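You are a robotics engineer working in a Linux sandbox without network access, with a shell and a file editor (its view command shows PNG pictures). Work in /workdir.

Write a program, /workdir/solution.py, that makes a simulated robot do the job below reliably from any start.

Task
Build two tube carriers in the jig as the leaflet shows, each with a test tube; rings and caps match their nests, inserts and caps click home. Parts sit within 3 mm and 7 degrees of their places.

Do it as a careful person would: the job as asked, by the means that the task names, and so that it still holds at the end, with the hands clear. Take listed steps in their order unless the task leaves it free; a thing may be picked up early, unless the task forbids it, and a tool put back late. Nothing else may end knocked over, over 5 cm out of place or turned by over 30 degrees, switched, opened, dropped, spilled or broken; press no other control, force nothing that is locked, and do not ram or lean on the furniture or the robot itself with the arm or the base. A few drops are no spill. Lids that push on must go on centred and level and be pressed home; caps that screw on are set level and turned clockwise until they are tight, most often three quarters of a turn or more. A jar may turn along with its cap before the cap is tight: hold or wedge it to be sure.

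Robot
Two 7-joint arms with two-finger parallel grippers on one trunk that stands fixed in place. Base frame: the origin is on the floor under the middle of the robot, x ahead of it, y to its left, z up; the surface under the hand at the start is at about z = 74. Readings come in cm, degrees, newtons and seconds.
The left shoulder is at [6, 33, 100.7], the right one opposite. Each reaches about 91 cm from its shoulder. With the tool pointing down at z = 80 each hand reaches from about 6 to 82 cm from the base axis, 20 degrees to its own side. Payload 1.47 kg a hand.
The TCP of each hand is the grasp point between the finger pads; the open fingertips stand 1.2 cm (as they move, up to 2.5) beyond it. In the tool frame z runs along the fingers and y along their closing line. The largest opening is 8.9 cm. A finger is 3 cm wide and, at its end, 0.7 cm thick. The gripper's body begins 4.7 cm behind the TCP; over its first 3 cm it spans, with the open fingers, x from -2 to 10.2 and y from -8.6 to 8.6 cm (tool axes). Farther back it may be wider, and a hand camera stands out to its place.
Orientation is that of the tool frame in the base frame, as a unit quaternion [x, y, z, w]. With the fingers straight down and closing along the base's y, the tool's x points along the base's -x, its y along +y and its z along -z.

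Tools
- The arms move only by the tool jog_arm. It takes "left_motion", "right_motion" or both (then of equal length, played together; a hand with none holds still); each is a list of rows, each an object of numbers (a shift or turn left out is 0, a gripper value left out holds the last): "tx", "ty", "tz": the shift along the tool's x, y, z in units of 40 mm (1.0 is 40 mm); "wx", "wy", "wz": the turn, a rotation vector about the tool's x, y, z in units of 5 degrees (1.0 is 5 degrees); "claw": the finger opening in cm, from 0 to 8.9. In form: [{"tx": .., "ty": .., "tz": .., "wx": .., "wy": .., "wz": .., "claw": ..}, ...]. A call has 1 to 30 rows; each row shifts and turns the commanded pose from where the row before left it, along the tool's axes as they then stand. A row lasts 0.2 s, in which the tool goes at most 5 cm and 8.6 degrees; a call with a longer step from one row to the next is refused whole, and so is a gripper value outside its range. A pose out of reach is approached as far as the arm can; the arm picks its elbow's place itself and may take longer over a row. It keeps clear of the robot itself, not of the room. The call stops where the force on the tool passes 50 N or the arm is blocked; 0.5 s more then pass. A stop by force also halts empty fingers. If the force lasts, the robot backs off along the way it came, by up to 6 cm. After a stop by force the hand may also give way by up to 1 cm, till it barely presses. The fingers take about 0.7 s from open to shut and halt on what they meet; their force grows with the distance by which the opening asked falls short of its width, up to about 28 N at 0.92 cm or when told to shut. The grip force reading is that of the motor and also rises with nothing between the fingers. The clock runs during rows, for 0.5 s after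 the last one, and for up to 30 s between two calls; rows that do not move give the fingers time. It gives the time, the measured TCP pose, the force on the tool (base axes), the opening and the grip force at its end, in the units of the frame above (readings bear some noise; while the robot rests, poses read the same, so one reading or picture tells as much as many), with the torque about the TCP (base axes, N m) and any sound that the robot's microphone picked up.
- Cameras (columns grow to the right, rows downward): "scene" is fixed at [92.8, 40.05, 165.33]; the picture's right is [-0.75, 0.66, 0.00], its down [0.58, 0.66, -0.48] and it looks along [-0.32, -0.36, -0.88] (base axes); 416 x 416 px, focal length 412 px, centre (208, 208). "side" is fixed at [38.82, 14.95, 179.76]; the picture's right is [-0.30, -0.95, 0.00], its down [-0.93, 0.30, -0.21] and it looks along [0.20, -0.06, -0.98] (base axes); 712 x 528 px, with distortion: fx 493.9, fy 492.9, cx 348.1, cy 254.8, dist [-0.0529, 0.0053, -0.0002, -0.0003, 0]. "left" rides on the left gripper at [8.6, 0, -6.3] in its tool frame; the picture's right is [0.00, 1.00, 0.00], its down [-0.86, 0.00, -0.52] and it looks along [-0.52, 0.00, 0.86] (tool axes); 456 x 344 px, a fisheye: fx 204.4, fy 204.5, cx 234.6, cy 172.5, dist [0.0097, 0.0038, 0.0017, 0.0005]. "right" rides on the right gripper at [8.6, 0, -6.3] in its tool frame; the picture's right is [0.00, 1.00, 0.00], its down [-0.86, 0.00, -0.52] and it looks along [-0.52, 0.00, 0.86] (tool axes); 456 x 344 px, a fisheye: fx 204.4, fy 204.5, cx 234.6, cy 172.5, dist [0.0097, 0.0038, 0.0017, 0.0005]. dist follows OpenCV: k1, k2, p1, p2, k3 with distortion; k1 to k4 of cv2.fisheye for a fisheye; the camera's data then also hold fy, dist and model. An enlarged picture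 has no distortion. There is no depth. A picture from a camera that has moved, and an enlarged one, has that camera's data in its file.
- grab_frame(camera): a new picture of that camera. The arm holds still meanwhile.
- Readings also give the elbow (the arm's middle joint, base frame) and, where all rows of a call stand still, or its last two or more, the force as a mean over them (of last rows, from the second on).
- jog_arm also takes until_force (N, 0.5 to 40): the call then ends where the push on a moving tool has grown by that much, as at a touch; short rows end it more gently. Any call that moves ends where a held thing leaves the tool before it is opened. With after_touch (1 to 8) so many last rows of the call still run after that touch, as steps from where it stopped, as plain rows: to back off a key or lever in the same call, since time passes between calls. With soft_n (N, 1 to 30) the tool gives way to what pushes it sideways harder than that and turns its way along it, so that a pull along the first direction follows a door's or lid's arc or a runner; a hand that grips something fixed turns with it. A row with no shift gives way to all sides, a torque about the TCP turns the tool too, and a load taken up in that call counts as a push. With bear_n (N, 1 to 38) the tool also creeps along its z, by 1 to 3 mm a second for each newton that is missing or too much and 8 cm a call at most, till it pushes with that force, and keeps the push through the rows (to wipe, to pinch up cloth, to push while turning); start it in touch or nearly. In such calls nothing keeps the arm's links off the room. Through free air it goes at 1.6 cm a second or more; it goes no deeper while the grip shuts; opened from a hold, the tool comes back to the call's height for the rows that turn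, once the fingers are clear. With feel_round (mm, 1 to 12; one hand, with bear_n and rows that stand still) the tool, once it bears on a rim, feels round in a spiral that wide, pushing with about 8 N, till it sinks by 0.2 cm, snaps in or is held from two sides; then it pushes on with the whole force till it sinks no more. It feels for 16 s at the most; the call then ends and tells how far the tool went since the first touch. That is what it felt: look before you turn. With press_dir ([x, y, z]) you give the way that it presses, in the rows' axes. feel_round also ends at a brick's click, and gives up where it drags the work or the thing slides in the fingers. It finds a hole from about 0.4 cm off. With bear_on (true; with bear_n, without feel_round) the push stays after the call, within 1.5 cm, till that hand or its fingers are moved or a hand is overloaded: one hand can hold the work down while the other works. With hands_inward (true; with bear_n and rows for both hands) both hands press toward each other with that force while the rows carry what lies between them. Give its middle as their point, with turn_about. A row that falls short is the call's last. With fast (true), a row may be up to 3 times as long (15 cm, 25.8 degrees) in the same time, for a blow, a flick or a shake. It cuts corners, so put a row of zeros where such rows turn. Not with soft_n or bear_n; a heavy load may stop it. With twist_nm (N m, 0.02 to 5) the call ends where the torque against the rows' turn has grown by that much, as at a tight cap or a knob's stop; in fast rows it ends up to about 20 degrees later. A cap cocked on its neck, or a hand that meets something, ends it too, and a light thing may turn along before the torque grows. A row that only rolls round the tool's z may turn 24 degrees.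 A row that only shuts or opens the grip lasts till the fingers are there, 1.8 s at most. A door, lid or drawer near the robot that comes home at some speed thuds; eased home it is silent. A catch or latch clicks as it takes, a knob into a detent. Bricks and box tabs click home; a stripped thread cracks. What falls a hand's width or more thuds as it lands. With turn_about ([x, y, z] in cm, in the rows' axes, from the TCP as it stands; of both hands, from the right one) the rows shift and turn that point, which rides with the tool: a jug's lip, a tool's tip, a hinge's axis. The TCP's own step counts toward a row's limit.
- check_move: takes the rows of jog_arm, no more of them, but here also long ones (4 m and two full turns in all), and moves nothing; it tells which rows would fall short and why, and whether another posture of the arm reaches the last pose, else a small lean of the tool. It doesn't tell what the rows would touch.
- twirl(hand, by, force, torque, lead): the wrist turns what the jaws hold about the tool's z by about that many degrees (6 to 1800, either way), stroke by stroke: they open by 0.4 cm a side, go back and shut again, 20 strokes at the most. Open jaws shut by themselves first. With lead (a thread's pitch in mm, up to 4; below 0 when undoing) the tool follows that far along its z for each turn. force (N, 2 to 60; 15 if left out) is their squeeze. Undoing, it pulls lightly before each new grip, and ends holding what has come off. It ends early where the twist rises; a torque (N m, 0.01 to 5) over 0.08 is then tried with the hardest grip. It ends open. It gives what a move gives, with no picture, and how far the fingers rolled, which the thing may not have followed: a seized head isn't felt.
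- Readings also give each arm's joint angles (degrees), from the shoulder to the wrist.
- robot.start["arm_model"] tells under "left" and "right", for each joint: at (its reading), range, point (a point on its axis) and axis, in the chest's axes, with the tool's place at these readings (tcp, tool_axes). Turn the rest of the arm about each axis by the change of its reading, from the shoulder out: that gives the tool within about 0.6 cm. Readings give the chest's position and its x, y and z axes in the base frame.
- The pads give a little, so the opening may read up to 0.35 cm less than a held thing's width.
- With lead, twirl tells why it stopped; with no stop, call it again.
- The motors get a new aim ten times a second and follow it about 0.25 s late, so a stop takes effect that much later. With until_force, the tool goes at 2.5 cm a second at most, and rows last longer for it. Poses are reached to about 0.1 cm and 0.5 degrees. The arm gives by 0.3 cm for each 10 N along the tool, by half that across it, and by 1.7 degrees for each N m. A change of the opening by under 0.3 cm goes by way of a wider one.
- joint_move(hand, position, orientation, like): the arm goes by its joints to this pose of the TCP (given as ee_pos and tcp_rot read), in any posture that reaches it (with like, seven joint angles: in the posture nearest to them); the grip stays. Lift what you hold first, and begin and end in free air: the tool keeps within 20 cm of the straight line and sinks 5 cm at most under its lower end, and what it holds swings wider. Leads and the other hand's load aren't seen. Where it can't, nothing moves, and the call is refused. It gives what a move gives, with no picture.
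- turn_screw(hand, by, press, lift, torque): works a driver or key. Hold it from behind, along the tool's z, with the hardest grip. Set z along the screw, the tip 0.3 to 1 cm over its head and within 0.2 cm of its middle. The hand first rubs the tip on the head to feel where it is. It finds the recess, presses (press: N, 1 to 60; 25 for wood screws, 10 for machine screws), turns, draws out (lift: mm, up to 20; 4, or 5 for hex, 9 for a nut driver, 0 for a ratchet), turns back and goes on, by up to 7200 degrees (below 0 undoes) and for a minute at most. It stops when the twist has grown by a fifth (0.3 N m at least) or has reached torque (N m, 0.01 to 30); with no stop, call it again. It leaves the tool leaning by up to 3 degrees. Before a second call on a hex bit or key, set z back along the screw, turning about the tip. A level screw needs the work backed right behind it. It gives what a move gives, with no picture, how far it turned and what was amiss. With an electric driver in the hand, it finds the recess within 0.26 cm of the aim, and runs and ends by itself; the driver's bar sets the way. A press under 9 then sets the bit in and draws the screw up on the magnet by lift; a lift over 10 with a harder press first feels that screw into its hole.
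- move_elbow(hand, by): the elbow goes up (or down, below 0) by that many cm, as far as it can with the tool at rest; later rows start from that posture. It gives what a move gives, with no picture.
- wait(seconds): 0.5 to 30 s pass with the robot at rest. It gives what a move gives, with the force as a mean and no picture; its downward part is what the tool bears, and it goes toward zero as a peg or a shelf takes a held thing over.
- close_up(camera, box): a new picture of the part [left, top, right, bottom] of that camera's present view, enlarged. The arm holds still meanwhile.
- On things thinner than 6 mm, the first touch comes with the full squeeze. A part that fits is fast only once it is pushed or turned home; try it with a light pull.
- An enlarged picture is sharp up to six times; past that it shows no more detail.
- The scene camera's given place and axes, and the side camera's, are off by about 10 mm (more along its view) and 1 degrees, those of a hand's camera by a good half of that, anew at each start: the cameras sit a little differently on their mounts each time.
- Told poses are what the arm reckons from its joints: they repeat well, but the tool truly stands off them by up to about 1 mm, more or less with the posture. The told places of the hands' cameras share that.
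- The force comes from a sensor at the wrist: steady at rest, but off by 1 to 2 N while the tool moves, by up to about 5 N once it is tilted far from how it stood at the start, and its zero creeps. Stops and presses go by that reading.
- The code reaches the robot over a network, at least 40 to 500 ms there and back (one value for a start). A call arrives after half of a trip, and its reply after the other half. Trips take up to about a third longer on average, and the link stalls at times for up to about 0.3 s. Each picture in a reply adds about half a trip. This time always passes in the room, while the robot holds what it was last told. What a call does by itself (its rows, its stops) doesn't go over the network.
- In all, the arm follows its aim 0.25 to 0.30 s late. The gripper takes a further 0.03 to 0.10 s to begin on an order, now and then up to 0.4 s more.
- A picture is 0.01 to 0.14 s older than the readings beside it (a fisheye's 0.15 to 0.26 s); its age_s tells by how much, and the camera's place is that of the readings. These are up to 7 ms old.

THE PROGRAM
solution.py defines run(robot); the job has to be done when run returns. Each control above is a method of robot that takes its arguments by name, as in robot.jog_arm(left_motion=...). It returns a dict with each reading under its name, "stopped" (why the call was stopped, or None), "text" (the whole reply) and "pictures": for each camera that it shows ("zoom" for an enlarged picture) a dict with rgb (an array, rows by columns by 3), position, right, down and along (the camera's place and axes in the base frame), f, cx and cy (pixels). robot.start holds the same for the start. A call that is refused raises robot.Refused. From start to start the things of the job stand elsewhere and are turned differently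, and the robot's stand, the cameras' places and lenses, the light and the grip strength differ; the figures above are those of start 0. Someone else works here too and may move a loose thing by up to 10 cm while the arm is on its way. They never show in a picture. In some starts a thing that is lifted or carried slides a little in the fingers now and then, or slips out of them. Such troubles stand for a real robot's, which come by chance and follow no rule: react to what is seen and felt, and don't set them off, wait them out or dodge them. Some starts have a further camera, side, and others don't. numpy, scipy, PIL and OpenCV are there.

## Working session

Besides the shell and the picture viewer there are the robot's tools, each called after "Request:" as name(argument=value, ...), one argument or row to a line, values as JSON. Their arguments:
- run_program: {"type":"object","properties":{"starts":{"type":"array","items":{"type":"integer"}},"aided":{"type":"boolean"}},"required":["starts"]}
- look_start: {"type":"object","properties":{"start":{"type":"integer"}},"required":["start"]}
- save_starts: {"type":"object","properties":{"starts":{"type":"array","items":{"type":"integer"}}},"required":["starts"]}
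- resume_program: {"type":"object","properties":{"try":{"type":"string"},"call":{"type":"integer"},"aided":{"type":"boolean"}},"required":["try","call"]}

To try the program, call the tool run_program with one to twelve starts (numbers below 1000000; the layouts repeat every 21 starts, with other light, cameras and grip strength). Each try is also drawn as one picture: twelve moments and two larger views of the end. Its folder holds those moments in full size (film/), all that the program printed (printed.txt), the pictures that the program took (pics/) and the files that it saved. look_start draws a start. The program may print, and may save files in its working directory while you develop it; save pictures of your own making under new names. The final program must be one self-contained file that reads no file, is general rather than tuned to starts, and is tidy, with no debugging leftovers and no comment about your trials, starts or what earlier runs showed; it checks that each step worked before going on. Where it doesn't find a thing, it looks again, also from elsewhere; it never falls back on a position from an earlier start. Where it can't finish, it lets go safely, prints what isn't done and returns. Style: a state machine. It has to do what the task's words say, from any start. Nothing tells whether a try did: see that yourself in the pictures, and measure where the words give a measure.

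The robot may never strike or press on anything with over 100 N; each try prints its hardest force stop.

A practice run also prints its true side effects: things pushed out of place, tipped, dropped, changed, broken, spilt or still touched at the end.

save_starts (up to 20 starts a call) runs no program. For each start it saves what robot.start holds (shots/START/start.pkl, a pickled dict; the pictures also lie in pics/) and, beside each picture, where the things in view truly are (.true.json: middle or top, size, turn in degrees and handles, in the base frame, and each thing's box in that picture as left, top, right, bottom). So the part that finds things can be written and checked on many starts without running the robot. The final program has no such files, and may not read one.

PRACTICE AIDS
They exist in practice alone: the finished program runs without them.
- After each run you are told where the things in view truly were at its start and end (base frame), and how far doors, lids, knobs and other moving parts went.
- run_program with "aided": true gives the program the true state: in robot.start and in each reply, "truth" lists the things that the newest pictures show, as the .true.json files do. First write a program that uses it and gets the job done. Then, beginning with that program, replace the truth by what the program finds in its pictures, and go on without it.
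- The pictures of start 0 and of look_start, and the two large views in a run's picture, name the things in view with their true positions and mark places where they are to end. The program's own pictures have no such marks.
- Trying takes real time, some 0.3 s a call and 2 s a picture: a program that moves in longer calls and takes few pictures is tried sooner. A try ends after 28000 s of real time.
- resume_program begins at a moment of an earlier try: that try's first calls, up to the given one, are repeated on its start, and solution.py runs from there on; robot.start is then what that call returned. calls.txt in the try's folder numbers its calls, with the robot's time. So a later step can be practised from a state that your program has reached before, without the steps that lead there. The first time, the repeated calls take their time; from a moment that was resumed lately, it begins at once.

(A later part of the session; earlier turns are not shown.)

View /workdir/v/a.png

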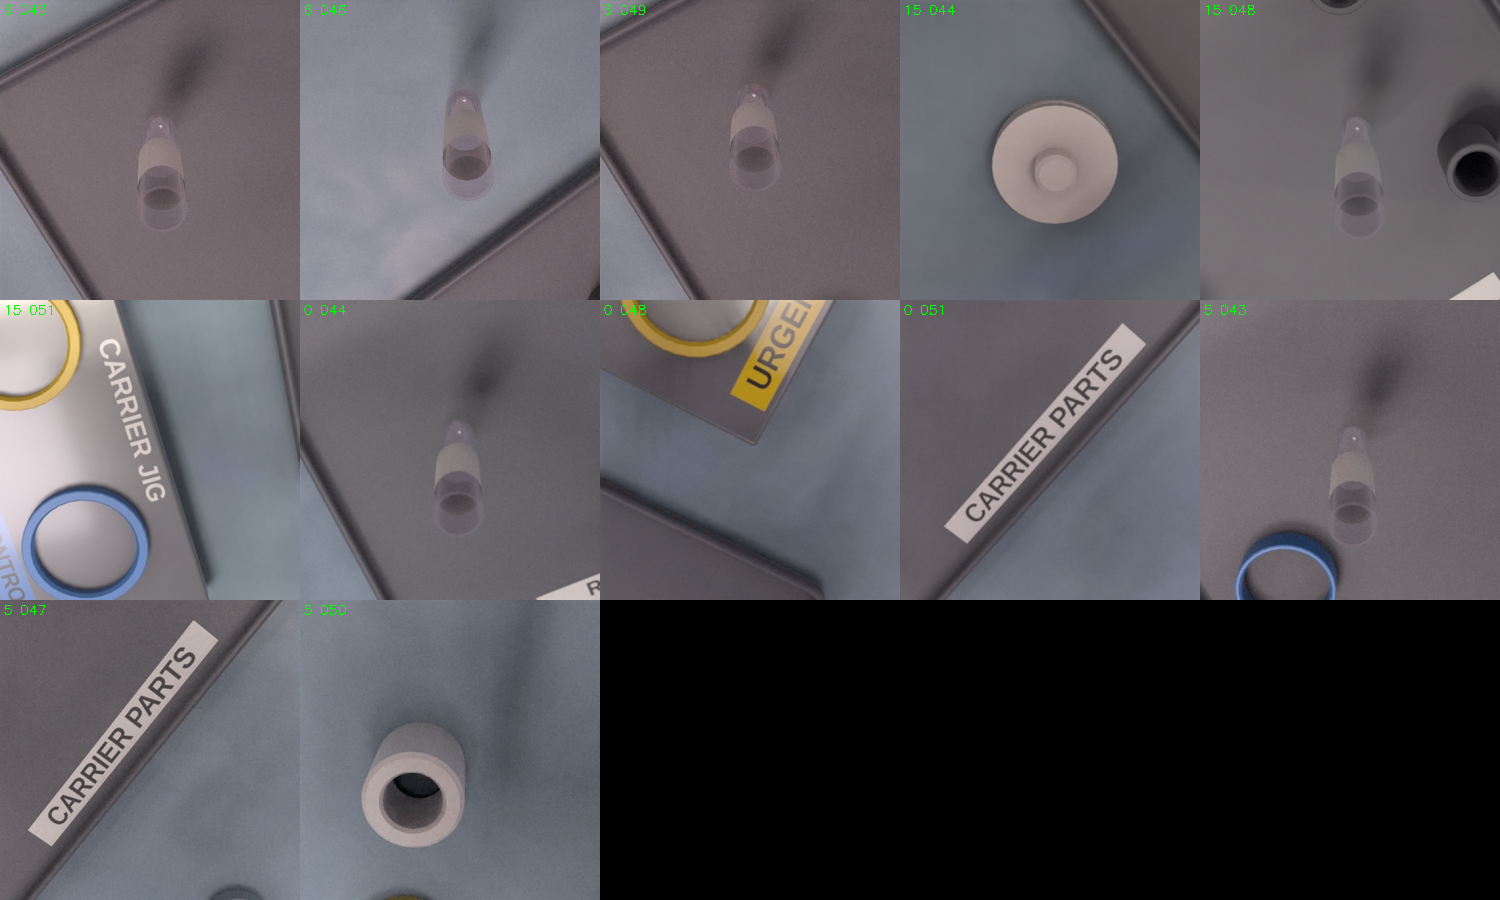

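```bash
cd /workdir && wc -l src/*.py && cat src/10_head.py src/20_shape.py src/25_parts.py
```

```text
   59 src/10_head.py
  171 src/20_shape.py
   61 src/25_parts.py
  210 src/30_view.py
  279 src/40_hand.py
  139 src/50_bench.py
  176 src/55_search.py
  205 src/60_plan.py
  433 src/70_builder.py
 1733 total
"""Builds two tube carriers in the jig.

Every part is a solid of revolution, so its pose is a point (the middle of its underside) and an axis.
The hand cameras find the parts by fitting such models to the edges in their pictures.
A state machine then fetches the parts in the leaflet's order, seats each one and checks it.
Lengths are in cm, forces in N and angles in degrees.
"""
import itertools
import re
from collections import Counter
from contextlib import suppress
from dataclasses import dataclass, field
from enum import Enum, auto

import cv2
import numpy as np
from scipy.optimize import least_squares
from scipy.spatial.transform import Rotation

UP = np.array([0.0, 0.0, 1.0])
TABLE = 74.0


def unit(v):
    v = np.asarray(v, float)
    return v / np.maximum(np.linalg.norm(v, axis=-1, keepdims=True), 1e-9)


def level(heading):
    """The horizontal unit vector with this heading."""
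    return np.array([np.cos(np.radians(heading)), np.sin(np.radians(heading)), 0.0])


def heading_of(v):
    return np.degrees(np.arctan2(v[1], v[0]))


def angle_between(a, b):
    return np.degrees(np.arccos(np.clip(unit(a) @ unit(b), -1, 1)))


def apart(a, b):
    """The horizontal distance between two points."""
    return float(np.hypot(*(a - b)[:2]))


def wrap(angle):
    return (angle + 180) % 360 - 180


def frame_about(axis, toward):
    """Columns x, y, z with z along the axis and x as near to `toward` as it can be."""
    x = toward - axis * (toward @ axis)
    if np.linalg.norm(x) < 1e-6:
        x = np.cross(axis, [0.6, 0.8, 0.1])
    x = unit(x)
    return np.column_stack([x, np.cross(axis, x), axis])


# ---------------------------------------------------------------- shapes

def circle(radius, height, spacing):
    turn = np.linspace(0, 2 * np.pi, max(6, int(2 * np.pi * radius / spacing)), endpoint=False)
    return np.column_stack([radius * np.cos(turn), radius * np.sin(turn), np.full(len(turn), height)])


class Shape:
    """A solid of revolution. Its profile lists (radius, height), anticlockwise round the material."""

    CELL = 0.01

    def __init__(self, profile, opaque=None, round_end=0.0):
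        self.profile = np.array(profile, float)
        self.radius, self.height = self.profile.max(0)
        self.round_end = round_end
        self.clear = opaque is not None
        self.opaque = np.array(opaque if self.clear else profile, float)
        section = np.zeros((int(self.height / self.CELL) + 9, int(self.radius / self.CELL) + 9), np.uint8)
        cv2.fillPoly(section, [np.round(self.opaque / self.CELL).astype(np.int32) + [0, 4]], 1)
        section[:4] = 0
        self.section = cv2.erode(section, np.ones((4, 4), np.uint8), borderType=cv2.BORDER_REPLICATE) > 0
        self.skin = np.vstack([circle(r, z, 0.3) for a, b in zip(self.profile, np.roll(self.profile, -1, 0))
                               if b[1] >= a[1] for r, z in np.linspace(a, b, int(np.linalg.norm(b - a) / 0.4) + 2)])

    def width_at(self, height):
        return 2 * np.hypot(*self.skin[abs(self.skin[:, 2] - height) < 0.3, :2].T).max()

    def hides(self, points, eye):
        """Which lines from the points to the eye pass through the material (all in the shape's frame)."""
        way = unit(eye - points)
        middle = np.array([0, 0, self.height / 2])
        reach = np.hypot(self.radius, self.height / 2)
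        nearest = ((middle - points) * way).sum(1)
        steps = np.maximum(nearest - reach, 0.03)[:, None] + np.arange(0, 2 * reach, 0.05)
        x, y, z = (points[:, None, k] + steps * way[:, None, k] for k in range(3))
        rows = np.clip((z / self.CELL + 4.5).astype(int), 0, self.section.shape[0] - 1)
        columns = np.minimum((np.hypot(x, y) / self.CELL + 0.5).astype(int), self.section.shape[1] - 1)
        return self.section[rows, columns].any(1)

    def edges(self, eye, spacing):
        """Points, tangents and weights of the edges seen from the eye, which lies in the x-z plane."""
        a, b = self.profile, np.roll(self.profile, -1, 0)
        normals = unit(np.column_stack([b[:, 1] - a[:, 1], a[:, 0] - b[:, 0]]))
        found = []
        for i, (r, z) in enumerate(a):
            before, after = normals[i - 1], normals[i]
            if r > 0 and z > self.round_end - 1e-6 and (z > self.round_end or not self.round_end):
                count = max(10, int(2 * np.pi * r / spacing))
                turn = (np.arange(count) + 0.5) * 2 * np.pi / count
                c, s = np.cos(turn), np.sin(turn)
                facing = [n[0] * (eye[0] * c - r) + n[1] * (eye[2] - z) > 0 for n in (before, after)]
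                outer = before[0] * after[1] - before[1] * after[0] > 0
                weight = np.where(facing[0] != facing[1], 1.0 if outer else 0.0, 0.4 * facing[0])
                if self.clear:
                    weight = np.full(count, 1.0 if np.isclose(self.opaque[:, 1], z).any() else 0.4)
                found.append(np.column_stack([r * c, r * s, np.full(count, z), -s, c, 0 * c, weight]))
            length = np.linalg.norm(b[i] - a[i])
            if after[0] > 0.5 and length > 0.25 and eye[0] > 1e-3:
                c = (r - after[1] * (eye[2] - z) / after[0]) / eye[0]
                if abs(c) < 0.98:
                    count = max(1, int(length / spacing))
                    along = a[i] + np.outer((np.arange(count) + 0.5) / count, b[i] - a[i])
                    slope = unit(b[i] - a[i])
                    for s in (np.sqrt(1 - c * c), -np.sqrt(1 - c * c)):
                        rest = np.tile([slope[0] * c, slope[0] * s, slope[1], 1.0], (count, 1))
                        found.append(np.column_stack([along[:, 0] * c, along[:, 0] * s, along[:, 1], rest]))
        if self.round_end:
            found.append(self._round_outline(eye, spacing))
        found = np.vstack(found)
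        found = found[found[:, 6] > 0]
        found = found[~self.hides(found[:, :3], eye)]
        return found[:, :3], found[:, 3:6], found[:, 6]

    def _round_outline(self, eye, spacing):
        r = self.round_end
        middle = np.array([0, 0, r])
        x, y, z = frame_about(unit(eye - middle), UP).T
        sine = r / np.linalg.norm(eye - middle)
        turn = np.arange(0, 2 * np.pi, min(spacing / r, 0.6))[:, None]
        points = middle + r * (sine * z + np.sqrt(1 - sine ** 2) * (np.cos(turn) * x + np.sin(turn) * y))
        outline = np.column_stack([points, np.cos(turn) * y - np.sin(turn) * x, np.full(len(turn), 0.7)])
        return outline[points[:, 2] < r]

    def faces(self, eye, spacing):
        """Points on the opaque surface that the eye sees."""
        found = []
        for a, b in zip(self.opaque, np.roll(self.opaque, -1, 0)):
            length = np.linalg.norm(b - a)
            if length < 0.08 or max(a[0], b[0]) == 0:
                continue
            normal = np.array([b[1] - a[1], a[0] - b[0]]) / length
            count = max(1, int(length / spacing))
            for r, z in a + np.outer((np.arange(count) + 0.5) / count, b - a):
                points = circle(r, z, spacing)
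                outward = points * [normal[0] / r, normal[0] / r, 0] + normal[1] * UP
                found.append(np.column_stack([points, (unit(eye - points) * outward).sum(1)]))
        found = np.vstack(found)
        found = found[~self.hides(found[:, :3], eye)]
        return found[found[:, 3] >= min(0.25, np.percentile(found[:, 3], 75)), :3]


@dataclass
class Solid:
    """A shape at a pose: `base` is the middle of its underside, `axis` points to its top."""

    shape: Shape
    base: np.ndarray
    axis: np.ndarray = field(default_factory=UP.copy)

    def at(self, height):
        return self.base + height * self.axis

    @property
    def middle(self):
        return self.at(self.shape.height / 2)

    def moved(self, shift):
        return Solid(self.shape, self.base + shift, self.axis)

    def skin(self):
        return self.base + self.shape.skin @ frame_about(self.axis, level(0)).T

    def hides(self, points, eye):
        frame = frame_about(self.axis, eye - self.base)
        return self.shape.hides((points - self.base) @ frame, (eye - self.base) @ frame)

    def edges(self, eye, spacing):
        frame = frame_about(self.axis, eye - self.base)
        points, tangents, weights = self.shape.edges((eye - self.base) @ frame, spacing)
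        return self.base + points @ frame.T, tangents @ frame.T, weights

    def faces(self, eye, spacing):
        frame = frame_about(self.axis, eye - self.base)
        return self.base + self.shape.faces((eye - self.base) @ frame, spacing) @ frame.T


@dataclass
class Block:
    """A box with the corners `low` and `high` in the frame that `origin` and `axes` give."""

    origin: np.ndarray
    axes: np.ndarray
    low: np.ndarray
    high: np.ndarray

    def hides(self, points, eye):
        start, way = (points - self.origin) @ self.axes, (eye - points) @ self.axes + 1e-9
        one, other = (self.low - start) / way, (self.high - start) / way
        enter, leave = np.minimum(one, other).max(1), np.maximum(one, other).min(1)
        return (enter < leave) & (leave > 0) & (enter < 1)

    def covers(self, point, margin=0.0):
        """Whether a level block lies over or under the point."""
        place = ((point - self.origin) @ self.axes)[:2]
        return bool(np.all((place > self.low[:2] - margin) & (place < self.high[:2] + margin)))

    def top(self, spacing, rim=np.inf):
        """Points on the upper face, up to `rim` from its border."""
        x, y = (np.linspace(a, b, int((b - a) / spacing) + 2) for a, b in zip(self.low[:2], self.high[:2]))
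        points = np.array(list(itertools.product(x, y, self.high[2:])))
        inward = np.minimum(points - self.low, self.high - points)[:, :2].min(1)
        return self.origin + points[inward <= rim] @ self.axes.T


def slab(middle, heading, size, height):
    """A level block on the table."""
    half = np.array(size) / 2
    return Block(np.array([*middle[:2], TABLE]), frame_about(UP, level(heading)), np.array([*-half, 0]), np.array([*half, height]))


# ---------------------------------------------------------------- the kit

TRAY_FLOOR, TRAY_RIM, TRAY_SIZE = 0.4, 1.0, (21.0, 19.0)
JIG_TOP, JIG_SIZE, NEST_GAP = 1.7, (16.0, 8.8), 8.0
NEST = Shape([(1.91, 0), (2.345, 0), (2.345, 0.39), (2.012, 0.39), (1.91, 0.275)])
HOLDER = Shape([(0.74, 0), (0.96, 0), (0.96, 2.4), (0.74, 2.4)])
HOLDER_PLACES = ((-6.8, 3.1), (-6.8, -4.4))     # in the frame of the tray that has them
LEAFLET_LEAN, LEAFLET_LENGTH, LEAFLET_DEPTH = 28.0, 31.0, 19.0


@dataclass(eq=False)
class Kind:
    """One sort of part. Heights count from its underside."""

    name: str
    shape: Shape
    colours: tuple       # the colours that it comes in
    grip: float          # the height at which the pads take it
    depth: float         # how far the fingertips reach below that
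    width: float         # its thickness there
    side_grip: float     # the height at which they take it when it lies on its side
    seat: float          # its height over the nest's floor when seated
    entry: float         # how far above the seat it first meets the stack
    guide: str           # the part that it fits onto
    play: float = 0.25   # how far above the seat it may seem to stop when it is home
    clicks: bool = False
    symmetric: bool = False

    @property
    def postures(self):
        return ("upright", "lying") if self.symmetric or self.shape.round_end else ("upright", "lying", "inverted")

    def colour_for(self, nest_colour):
        return nest_colour if nest_colour in self.colours else self.colours[0]


KINDS = {kind.name: kind for kind in [
    Kind("foot", Shape([(0, 0), (1.872, 0), (1.872, 0.3), (1.715, 0.3), (1.715, 0.6), (1.872, 0.6), (1.872, 0.9),
                        (0.6, 0.9), (0.6, 1.58), (0.478, 1.7), (0, 1.7)]),
         ("white",), 1.33, 0.31, 1.2, 0.45, 0.0, 0.4, "nest", play=0.12),
    Kind("ballast ring", Shape([(0.69, 0), (1.2, 0), (1.24, 0.04), (1.24, 0.75), (1.2, 0.79), (0.69, 0.79),
                                (0.638, 0.74), (0.638, 0.05)]),
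         ("steel",), 0.45, 0.33, 2.48, 0.4, 0.9, 0.8, "foot", symmetric=True),
    Kind("body", Shape([(1.384, 0), (1.634, 0), (1.634, 3.43), (1.484, 3.58), (1.055, 3.58), (0.955, 3.433),
                        (0.955, 0.83), (1.279, 0.83), (1.279, 0.154)]),
         ("white",), 2.6, 0.8, 3.2, 2.9, 0.9, 0.8, "ballast ring"),
    Kind("marker ring", Shape([(1.743, 0), (1.835, 0), (1.877, 0.042), (1.877, 1.056), (1.835, 1.098),
                               (1.743, 1.098), (1.701, 1.056), (1.701, 0.042)]),
         ("yellow", "blue"), 0.6, 0.42, 3.76, 0.55, 0.9, 3.6, "body", symmetric=True),
    Kind("insert", Shape([(0, 0), (0.817, 0), (0.917, 0.147), (0.917, 2.8), (1.334, 2.8), (1.334, 3.43), (1.263, 3.5),
                          (0.855, 3.5), (0.695, 3.265), (0.695, 0.3), (0, 0.3)]),
         ("red",), 3.18, 0.28, 2.65, 3.15, 1.74, 2.75, "body", clicks=True),
    Kind("tube", Shape([(0, 0), (0.45, 0.19), (0.638, 0.638), (0.638, 3.343), (0.638, 5.98), (0.638, 7.5), (0, 7.5)],
                       opaque=[(0.57, 3.343), (0.638, 3.343), (0.638, 5.98), (0.57, 5.98)], round_end=0.638),
         ("white",), 6.75, 0.7, 1.27, 6.7, 2.05, 3.2, "insert"),
    Kind("cap", Shape([(0.735, 0), (0.846, 0), (0.846, 1.395), (0.705, 1.546), (0, 1.546), (0, 1.42), (0.677, 1.42),
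                       (0.677, 0.1)]),
         ("yellow", "blue"), 0.85, 0.55, 1.68, 0.8, 8.45, 1.1, "tube", clicks=True),
]}
```

```bash
cd /workdir && cat src/30_view.py src/40_hand.py
```

```text
# ---------------------------------------------------------------- pictures

COLOURS = {
    "table": lambda warm, green, light: (abs(warm) < 0.1) & (abs(green) < 0.08),
    "white": lambda warm, green, light: (abs(warm - 0.26) < 0.19) & (abs(green) < 0.14) & (light > -0.5),
    "steel": lambda warm, green, light: (abs(warm - 0.2) < 0.22) & (abs(green) < 0.14),
    "black": lambda warm, green, light: (abs(warm - 0.2) < 0.22) & (abs(green) < 0.14) & (light < -0.1),
    "red": lambda warm, green, light: (warm > 0.6) & (green < -0.2),
    "yellow": lambda warm, green, light: (warm > 0.5) & (green > 0.03),
    "blue": lambda warm, green, light: warm < -0.16,
}


@dataclass
class Camera:
    """What has been learnt about a hand camera: its mount's error (shift, turn) and how it renders the table."""

    mount: np.ndarray = field(default_factory=lambda: np.zeros(6))
    table_colour: np.ndarray = None


class View:
    """One picture of a hand camera, with the camera's pose corrected by its mount's error."""

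    def __init__(self, picture, camera, blockers=()):
        self.camera = camera
        self.rgb = np.asarray(picture["rgb"])
        self.size = np.array(self.rgb.shape[1::-1])
        self.told_eye = np.array(picture["position"], float)
        told = np.column_stack([picture["right"], picture["down"], picture["along"]])
        self.told_axes = Rotation.from_matrix(told).as_matrix()
        self.focal = np.array([picture["f"], picture.get("fy", picture["f"])], float)
        self.centre = np.array([picture["cx"], picture["cy"]], float) - 0.5
        self.bend = np.array(picture["dist"], float) if picture.get("model") == "fisheye" else None
        self.blockers = list(blockers)
        self.correct(camera.mount)
        self.smooth = cv2.GaussianBlur(np.sqrt(self.rgb.astype(np.float32) + 8), (0, 0), 0.8)
        self._slopes = {}

    def correct(self, mount):
        self.eye = self.told_eye + self.told_axes @ mount[:3]
        self.axes = self.told_axes @ Rotation.from_rotvec(mount[3:]).as_matrix()

    def _bent(self, angle):
        return angle * (1 + sum(k * angle ** (2 * i + 2) for i, k in enumerate(self.bend)))

    def project(self, points):
        p = (points - self.eye) @ self.axes
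        if self.bend is None:
            return self.centre + self.focal * p[..., :2] / np.maximum(p[..., 2:], 1e-3)
        off = np.maximum(np.linalg.norm(p[..., :2], axis=-1, keepdims=True), 1e-9)
        return self.centre + self.focal * p[..., :2] / off * self._bent(np.arctan2(off, p[..., 2:]))

    def rays(self, pixels):
        p = (np.asarray(pixels, float) - self.centre) / self.focal
        if self.bend is None:
            return unit(np.concatenate([p, np.ones_like(p[..., :1])], -1)) @ self.axes.T
        off = np.maximum(np.linalg.norm(p, axis=-1, keepdims=True), 1e-9)
        angle = off
        for _ in range(5):
            angle = angle * off / self._bent(angle)
        return np.concatenate([p / off * np.sin(angle), np.cos(angle)], -1) @ self.axes.T

    def on_level(self, pixels, height):
        """Where the pixels' rays meet the horizontal plane at this height."""
        rays = self.rays(pixels)
        return self.eye + rays * (height - self.eye[2]) / np.minimum(rays[..., 2:], -1e-3)

    def pixel_size(self, point):
        """The length that one pixel covers at the point."""
        across = frame_about(unit(point - self.eye), self.axes[:, 0]).T[:2] * 0.1
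        return 0.1 / np.linalg.norm(self.project(point + across) - self.project(point), axis=1).mean()

    def shows(self, points, blockers=(), margin=3):
        pixels = self.project(points)
        shown = ((pixels >= margin) & (pixels <= self.size - 1 - margin)).all(-1)
        for blocker in [*self.blockers, *blockers]:
            shown &= ~blocker.hides(points, self.eye)
        return shown

    def sample(self, image, pixels):
        pixels = np.asarray(pixels, np.float32)
        grid = pixels if pixels.ndim == 3 else pixels[None]
        values = cv2.remap(image, grid, None, cv2.INTER_LINEAR, borderMode=cv2.BORDER_REPLICATE)
        return values if pixels.ndim == 3 else values[0]

    def tints(self, pixels):
        """How much warmer, greener and lighter than the table the pixels are, as logarithms."""
        ratio = np.log(self.sample(self.smooth, pixels) ** 2 / (self.camera.table_colour + 8))
        red, green, blue = np.moveaxis(ratio, -1, 0)
        return red - blue, green - (red + blue) / 2, (red + green + blue) / 3

    def coloured(self, pixels, colour):
        return COLOURS[colour](*self.tints(pixels))

    def slopes(self, shrink):
        """Edge directions as double-angle vectors of length 0 to 1, and the slope of the picture's grain."""
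        if shrink not in self._slopes:
            image = self.smooth
            if shrink > 1:
                image = image[:len(image) // shrink * shrink, :image.shape[1] // shrink * shrink]
                image = cv2.resize(image, None, fx=1 / shrink, fy=1 / shrink, interpolation=cv2.INTER_AREA)
                image = cv2.GaussianBlur(image, (0, 0), 0.7)
            gx, gy = cv2.Scharr(image, -1, 1, 0) / 32, cv2.Scharr(image, -1, 0, 1) / 32
            xx, yy, xy = (gx * gx).sum(2), (gy * gy).sum(2), (gx * gy).sum(2)
            power = xx + yy + 1e-9
            grain = max(float(np.sqrt(np.percentile(power[power > 1e-6], 40))), 0.02)
            strength = np.sqrt(power) / (np.sqrt(power) + 4 * grain) / power
            self._slopes[shrink] = np.dstack([(xx - yy) * strength, 2 * xy * strength]), grain
        return self._slopes[shrink]


@dataclass
class Fit:
    """A solid as fitted to a picture. `quality` is the share of its edges in view that the picture bears out."""

    solid: Solid
    quality: float
    in_view: float
    information: np.ndarray


def outline(view, solid, blockers=(), pitch=4.0):
    """The solid's edge points that the view shows, their normals in the picture, their weights and their share."""
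    points, tangents, weights = solid.edges(view.eye, pitch * view.pixel_size(solid.middle))
    shown = view.shows(points, blockers)
    share = weights[shown].sum() / max(weights.sum(), 1e-9)
    points, tangents, weights = points[shown], tangents[shown], weights[shown]
    along = view.project(points + 0.01 * tangents) - view.project(points)
    length = np.linalg.norm(along, axis=1)
    weights = weights * np.minimum(length / 0.01 * view.pixel_size(solid.middle), 1)
    normals = unit(along[:, ::-1] * [1, -1])
    alike = (normals @ normals.T) ** 8 @ weights
    return points, normals, weights * (alike.mean() / (alike + 1e-9)) ** 0.8 if len(points) else weights, share


def slide(view, solid, reach, blockers=(), peaks=1):
    """Slides the solid's outline over the picture by up to `reach` and returns (score, solid) at the best matches."""
    pixel = view.pixel_size(solid.middle)
    shrink = int(np.clip(0.03 / pixel + 0.5, 1, 3))
    points, normals, weights, _ = outline(view, solid, blockers, 2.5 * shrink)
    if len(points) < 8:
        return []
    slopes, _ = view.slopes(shrink)
    span = int(reach / pixel / shrink) + 1
    padded = cv2.copyMakeBorder(slopes, *[span + 1] * 4, cv2.BORDER_CONSTANT)
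    cells = np.round((view.project(points) + 0.5) / shrink - 0.5).astype(int)
    corner = cells.min(0)
    pattern = np.zeros((*(cells.max(0) - corner + 1)[::-1], 2), np.float32)
    double = np.column_stack([normals[:, 0] ** 2 - normals[:, 1] ** 2, 2 * normals.prod(1)])
    np.add.at(pattern, tuple((cells - corner).T[::-1]), double * weights[:, None] / weights.sum())
    (x, y), (rows, columns) = corner + 1, pattern.shape[:2]
    scores = cv2.matchTemplate(padded[y:y + rows + 2 * span, x:x + columns + 2 * span], pattern, cv2.TM_CCORR)
    found = []
    for _ in range(peaks):
        _, score, _, best = cv2.minMaxLoc(scores)
        cv2.circle(scores, best, 3, -1.0, -1)
        pixels = view.project(solid.middle) + (np.array(best) - span) * shrink
        found.append((score, solid.moved(view.on_level(pixels, solid.middle[2]) - solid.middle)))
    return found


def nearest_edges(view, pixels, normals, width):
    """For each pixel, how far along its normal the best edge lies, and how sure that is (0 to 1)."""
    span = int(2.2 * width) + 2
    steps = np.arange(-span, span + 1)
    lines = pixels[:, None] + steps[None, :, None] * normals[:, None]
    along = normals[:, None, ::-1] * [1.2, -1.2]
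    colours = sum(view.sample(view.smooth, lines + side * along) for side in (-1, 0, 1)) / 3
    slope = np.linalg.norm(colours[:, 2:] - colours[:, :-2], axis=2) / 2
    left, middle, right = slope[:, :-2], slope[:, 1:-1], slope[:, 2:]
    offsets = steps[2:-2] + np.clip(0.5 * (right - left) / np.maximum(2 * middle - left - right, 1e-6), -0.5, 0.5)
    grain = view.slopes(1)[1]
    sure = np.where((middle >= left) & (middle > right), middle ** 2 / (middle ** 2 + (2.2 * grain) ** 2), 0)
    best = (sure * np.sqrt(middle) * np.exp(-0.5 * (offsets / width) ** 2)).argmax(1)[:, None]
    return np.take_along_axis(offsets, best, 1)[:, 0], np.take_along_axis(sure, best, 1)[:, 0]


def refine(view, solid, spread, blockers=(), axes=np.eye(3), expected=None, widths=(3, 2.2, 1.6, 1.2, 1.0, 1.0)):
    """Fits the solid to the edges near its outline.

    `spread` tells how far it may be from `expected`: three shifts along and three turns about `axes`.
    """
    expected = expected or solid
    prior = 1 / (np.array(spread, float) * ([1] * 3 + [np.pi / 180] * 3) + 1e-6) ** 2
    pixel = view.pixel_size(solid.middle)
    pitch, slack = float(np.clip(0.05 / pixel, 1.5, 4)), max(0.022 / pixel, 1.0)
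    for turn, width in enumerate(slack * np.array(widths)):
        if turn % 3 == 0:
            points, normals, weights, share = outline(view, solid, blockers, pitch)
            if len(points) < 8:
                return Fit(solid, 0.0, 0.0, np.eye(3))
        pixels = view.project(points)
        offsets, sure = nearest_edges(view, pixels, normals, width)
        pull = np.column_stack([((view.project(points + 0.01 * e) - pixels) * normals).sum(1) / 0.01 for e in np.eye(3)])
        rates = np.hstack([pull @ axes, np.cross(points - solid.middle, pull) @ axes])
        strayed = np.concatenate([(solid.middle - expected.middle) @ axes, np.cross(expected.axis, solid.axis) @ axes])
        step = np.zeros(6)
        for _ in range(3):
            trust = weights * sure / (1 + ((offsets - rates @ step) / (0.7 * width)) ** 2) ** 2
            trust = trust * min(1.0, 40 / max(trust.sum(), 1e-9))
            information = rates.T @ (rates * trust[:, None])
            step = np.linalg.solve(information + np.diag(prior), rates.T @ (trust * offsets) - prior * strayed)
        rotation, middle = Rotation.from_rotvec(axes @ step[3:]), solid.middle
        points = middle + axes @ step[:3] + rotation.apply(points - middle)
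        solid = Solid(solid.shape, middle + axes @ step[:3] + rotation.apply(solid.base - middle), rotation.apply(solid.axis))
    borne = sure * np.exp(-0.5 * ((offsets - rates @ step) / (0.9 * slack)) ** 2)
    return Fit(solid, float(weights @ borne / weights.sum()), float(share), axes @ information[:3, :3] @ axes.T)


# ---------------------------------------------------------------- hands

PAD = 1.5            # half the width of a finger
RELEASE = 1.0        # how much wider than a part the fingers open to let it go


def tip_depth(opening):
    """How far the fingertips stand beyond the TCP at this opening."""
    return float(np.interp(opening, [0, 2, 3, 4, 5, 7, 8.9], [2.5, 2.55, 2.53, 2.45, 2.33, 1.9, 1.25]))


def finger_boxes(opening):
    tip, half = tip_depth(opening), opening / 2
    knuckle = 5.3 + 0.4 * opening
    one_side = [([-PAD, half, tip - 4.2], [PAD, half + 0.7, tip]),
                ([-PAD, half, -4.7], [PAD, half + 1.5, tip - 1.0]),
                ([-1.3, half, -8.5], [1.3, (half + knuckle) / 2 + 0.9, tip - 4.6]),
                ([-1.3, half, -8.5], [1.3, knuckle, tip - 5.6])]
    mirrored = [([a[0], -b[1], a[2]], [b[0], -a[1], b[2]]) for a, b in one_side]
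    return np.array(one_side + mirrored)


def hand_boxes(opening):
    """Boxes round the fingers, the gripper's body, the camera with its boom and the wrist, in the tool's frame."""
    rest = [([-2.9, -5.3, -10], [2.9, 5.3, -4.4]), ([-6.1, -2.1, -12], [0, 2.1, -7.9]),
            ([7.4, -1.5, -10], [11.0, 1.5, -6.2]), ([2, -0.7, -13], [8, 0.7, -8.2]), ([-5, -5.3, -30], [5, 5.3, -10])]
    return np.concatenate([finger_boxes(opening), np.array(rest, float)])


def tool_axes(heading, tilt):
    """The tool's axes with a level closing line. The camera looks along `heading`; a tilt below 0 raises it."""
    ahead, angle = level(heading), np.radians(tilt)
    z = np.sin(angle) * ahead - np.cos(angle) * UP
    x = -np.cos(angle) * ahead - np.sin(angle) * UP
    return np.column_stack([x, np.cross(z, x), z])


@dataclass
class Pose:
    """A pose of the tool."""

    point: np.ndarray
    heading: float
    tilt: float

    @property
    def axes(self):
        return tool_axes(self.heading, self.tilt)

    def moved(self, shift):
        return Pose(self.point + shift, self.heading, self.tilt)


def into_tool(solid, point, axes):
    return Solid(solid.shape, (solid.base - point) @ axes, solid.axis @ axes)


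def out_of_tool(solid, point, axes):
    return Solid(solid.shape, point + axes @ solid.base, axes @ solid.axis)


class Link:
    """The connection to the robot, its newest readings and the sounds that it has heard."""

    def __init__(self, robot):
        self.robot, self.readings, self.sounds = robot, robot.start, []

    def note(self, readings):
        self.readings = readings
        self.sounds += re.findall(r"\w+", str(readings.get("heard") or ""))

    def play(self, motions, **limits):
        """Plays the rows of one hand or of both. Tells whether they ran through without a stop."""
        count = max(map(len, motions.values()))
        for first in range(0, count, 30):
            rows = {f"{side}_motion": (rows + [{}] * count)[first:min(first + 30, count)] for side, rows in motions.items()}
            self.note(self.robot.jog_arm(**rows, **limits))
            if self.readings["stopped"]:
                return False
        return True


class Arm:
    """The kinematics of an arm."""

    def __init__(self, model, chest):
        self.zero, self.hinges = np.array(model["at"]), unit(model["axis"])
        self.pivots, self.tcp = np.array(model["point"]) + chest, np.array(model["tcp"]) + chest
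        self.tool = np.array(model["tool_axes"]).T

    def forward(self, joints):
        """The TCP, the tool's axes, and the joints' pivots and axes at these angles."""
        turn, shift, pivots, hinges = np.eye(3), np.zeros(3), [], []
        steps = Rotation.from_rotvec(self.hinges * np.radians(joints - self.zero)[:, None]).as_matrix()
        for pivot, hinge, step in zip(self.pivots, self.hinges, steps):
            pivots.append(turn @ pivot + shift)
            hinges.append(turn @ hinge)
            turn, shift = turn @ step, shift + turn @ (pivot - step @ pivot)
        return turn @ self.tcp + shift, turn @ self.tool, np.array(pivots), np.array(hinges)

    def follow(self, joints, poses, free=np.ones(7)):
        """The joint angles at each pose when the free joints move as little as they can, as the robot has them do."""
        joints, course = np.array(joints, float), []
        for pose in poses:
            for _ in range(8):
                point, axes, pivots, hinges = self.forward(joints)
                error = np.concatenate([pose.point - point, 30 * Rotation.from_matrix(pose.axes @ axes.T).as_rotvec()])
                if np.linalg.norm(error) < 0.05:
                    break
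                rates = np.vstack([np.cross(hinges, point - pivots).T, 30 * hinges.T]) * free
                step = rates.T @ np.linalg.solve(rates @ rates.T + 0.5 * np.eye(6), error)
                joints = joints + np.degrees(step) * min(1.0, 3 / np.linalg.norm(error))
            course.append(joints)
        return np.array(course)


class Hand:
    """One arm with its gripper and camera."""

    MAX_TWIST = 145

    def __init__(self, link, side):
        self.link, self.side = link, side
        self.sign = 1 if side == "left" else -1
        start = link.robot.start
        self.arm = arm = Arm(start["arm_model"][side], np.array(start["chest position"]))
        self.shoulder, elbow, wrist = arm.pivots[1::2]
        self.span = np.linalg.norm(elbow - self.shoulder) + np.linalg.norm(wrist - elbow)
        self.wrist_back = (arm.tcp - wrist) @ arm.tool[:, 2]
        self.wrist_aside = np.linalg.norm(np.cross(arm.tcp - wrist, arm.tool[:, 2]))
        self.roll_sign = -np.sign(arm.hinges[6] @ arm.tool[:, 2])
        spot = np.array([44.0, 46.0 * self.sign, TABLE + 26])
        self.rest = Pose(spot, self.bearing(spot) + 180, 0)
        self.camera = Camera()
        self.lens = View(start["pictures"][side], self.camera)
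        self.lens_mount = ((self.lens.told_eye - self.point) @ self.axes, self.axes.T @ self.lens.told_axes)

    def read(self, name):
        return self.link.readings[f"{self.side}_{name}"]

    @property
    def point(self):
        return np.array(self.read("ee_pos"), float)

    @property
    def axes(self):
        return Rotation.from_quat(self.read("tcp_rot")).as_matrix()

    @property
    def opening(self):
        return float(self.read("width"))

    @property
    def joints(self):
        return np.array(self.read("joint angles"), float)

    @property
    def pose(self):
        x, y, z = self.axes.T
        return Pose(self.point, heading_of(y) - 90, np.degrees(np.arctan2(-x[2], -z[2])))

    def bearing(self, point):
        return heading_of(point - self.shoulder)

    def twist(self, pose):
        """About the angle of the wrist's last joint in this pose: 0 with the camera on the far side."""
        return wrap(pose.heading - self.bearing(pose.point) - 180)

    def slack(self, pose):
        """How much farther the arm could stretch in this pose."""
        z = pose.axes[:, 2]
        to_wrist = pose.point - self.wrist_back * z - self.shoulder
        along = to_wrist @ z
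        return self.span - np.hypot(along, np.linalg.norm(to_wrist - along * z) - self.wrist_aside)

    def reaches(self, pose, spare=1.0):
        outward = (pose.point - self.wrist_back * pose.axes[:, 2] - self.shoulder) @ level(self.bearing(pose.point))
        return self.slack(pose) > spare and abs(self.twist(pose)) < self.MAX_TWIST and outward > 18

    def is_at(self, pose):
        return np.linalg.norm(self.point - pose.point) < 0.5 and np.trace(self.axes.T @ pose.axes) > 2.998

    def strain(self, joints, poses):
        """How near to their ends the joints that roll come on the way through the poses: their largest angle."""
        way = [pose for start, goal in zip(poses, poses[1:]) for pose in self.route(start, goal)[::-2][::-1]]
        return (abs(self.arm.follow(joints, way))[:, ::2] - [0, 0, 0, 20]).max()

    def posture(self, pose, roll):
        """The joint angles for the pose with the upper arm rolled by this much."""
        guess = [-self.sign * self.bearing(pose.point) - roll, 0, roll, 110, 0, 60, self.roll_sign * self.twist(pose)]
        return self.arm.follow(guess, [pose] * 10, free=np.arange(7) != 2)[-1]

    def take_posture(self, pose, joints):
        with suppress(self.link.robot.Refused):
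            self.link.note(self.link.robot.joint_move(hand=self.side, position=pose.point.tolist(), like=joints.tolist(),
                                                      orientation=Rotation.from_matrix(pose.axes).as_quat().tolist()))

    def route(self, start, goal):
        """Poses on the way to the goal, with the wrist turning within its range and the arm within its reach."""
        twist, joint = self.twist(start), self.roll_sign * self.joints[6]
        if abs(twist) > self.MAX_TWIST + 2:
            twist = joint + wrap(twist - joint)
        first = twist + self.bearing(start.point) + 180
        last = self.twist(goal) + self.bearing(goal.point) + 180
        rows = max(np.linalg.norm(goal.point - start.point) / 4.2, np.hypot(last - first, goal.tilt - start.tilt) / 7.8)
        poses = []
        for share in ramp(rows):
            pose = Pose(start.point + share * (goal.point - start.point), first + share * (last - first),
                        start.tilt + share * (goal.tilt - start.tilt))
            short = min(self.slack(start), self.slack(goal), 1.0) - self.slack(pose)
            poses.append(pose.moved(-max(short, 0) * level(self.bearing(pose.point))))
        return poses

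    def rows(self, poses, opening=None):
        """The rows of jog_arm that lead from the present pose through these poses."""
        point, axes, rows = self.point, self.axes, []
        for pose in poses:
            turn = Rotation.from_matrix(axes.T @ pose.axes).as_rotvec()
            shift = pose.point - point
            count = int(max(np.linalg.norm(shift) / 4.9, np.degrees(np.linalg.norm(turn)) / 8.5)) + 1
            for _ in range(count):
                rows.append(row(shift / count @ axes, turn / count))
                axes = axes @ Rotation.from_rotvec(turn / count).as_matrix()
            point = pose.point
        if opening is not None:
            rows[-1 if opening > self.opening else len(rows) // 2]["claw"] = float(np.clip(opening, 0, 8.9))
        return rows

    def play(self, rows, **limits):
        return self.link.play({self.side: rows}, **limits)

    def shift(self, *ways, step=2.0, **limits):
        """Moves straight along each of the ways in turn, without turning. Tells whether it got through."""
        shares = [np.diff(ramp(np.linalg.norm(way) / step), prepend=0) for way in ways]
        return self.play([row(share * way @ self.axes) for way, some in zip(ways, shares) for share in some], **limits)

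    def grip(self, opening):
        self.play([{"claw": float(np.clip(opening, 0, 8.9))}])

    def fingers(self):
        margin = np.array([0.1, 0.03, 0.1])
        return [Block(self.point, self.axes, low - margin, high + margin) for low, high in finger_boxes(self.opening + 0.1)]

    def look(self, points=None):
        """A new picture: the camera's whole view, or the part of it round the points, enlarged."""
        if points is None:
            picture = self.link.robot.grab_frame(camera=self.side)["pictures"][self.side]
        else:
            self.lens.told_eye = self.point + self.axes @ self.lens_mount[0]
            self.lens.told_axes = self.axes @ self.lens_mount[1]
            self.lens.correct(self.camera.mount)
            pixels = np.clip(self.lens.project(np.asarray(points)), 0, self.lens.size - 1)
            half = np.maximum((pixels.max(0) - pixels.min(0)) / 2, 36)
            middle = np.clip((pixels.max(0) + pixels.min(0)) / 2, half, self.lens.size - half)
            box = [int(v) for v in np.concatenate([middle - half, middle + half])]
            picture = self.link.robot.close_up(camera=self.side, box=box)["pictures"]["zoom"]
        return View(picture, self.camera, self.fingers())


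def row(shift, turn=np.zeros(3)):
    """A row of jog_arm for a shift (cm) and a turn (radians) in the tool's frame."""
    return dict(zip(("tx", "ty", "tz", "wx", "wy", "wz"), map(float, [*shift / 4, *np.degrees(turn) / 5])))


def ramp(rows):
    """Shares of the way, row by row, for a move of `rows` rows at full speed that starts and ends gently."""
    count = int(np.ceil(rows))
    speeds = np.ones(1) if rows < 0.35 else np.array([0.45, *[1.0] * max(count - 1, 0), 0.55])
    return np.cumsum(speeds) / speeds.sum()


def straight(start, goal, step):
    """Poses along a straight line, about `step` apart."""
    turn = wrap(goal.heading - start.heading)
    return [Pose(start.point + share * (goal.point - start.point), start.heading + share * turn,
                 start.tilt + share * (goal.tilt - start.tilt))
            for share in ramp(np.linalg.norm(goal.point - start.point) / step)]
```

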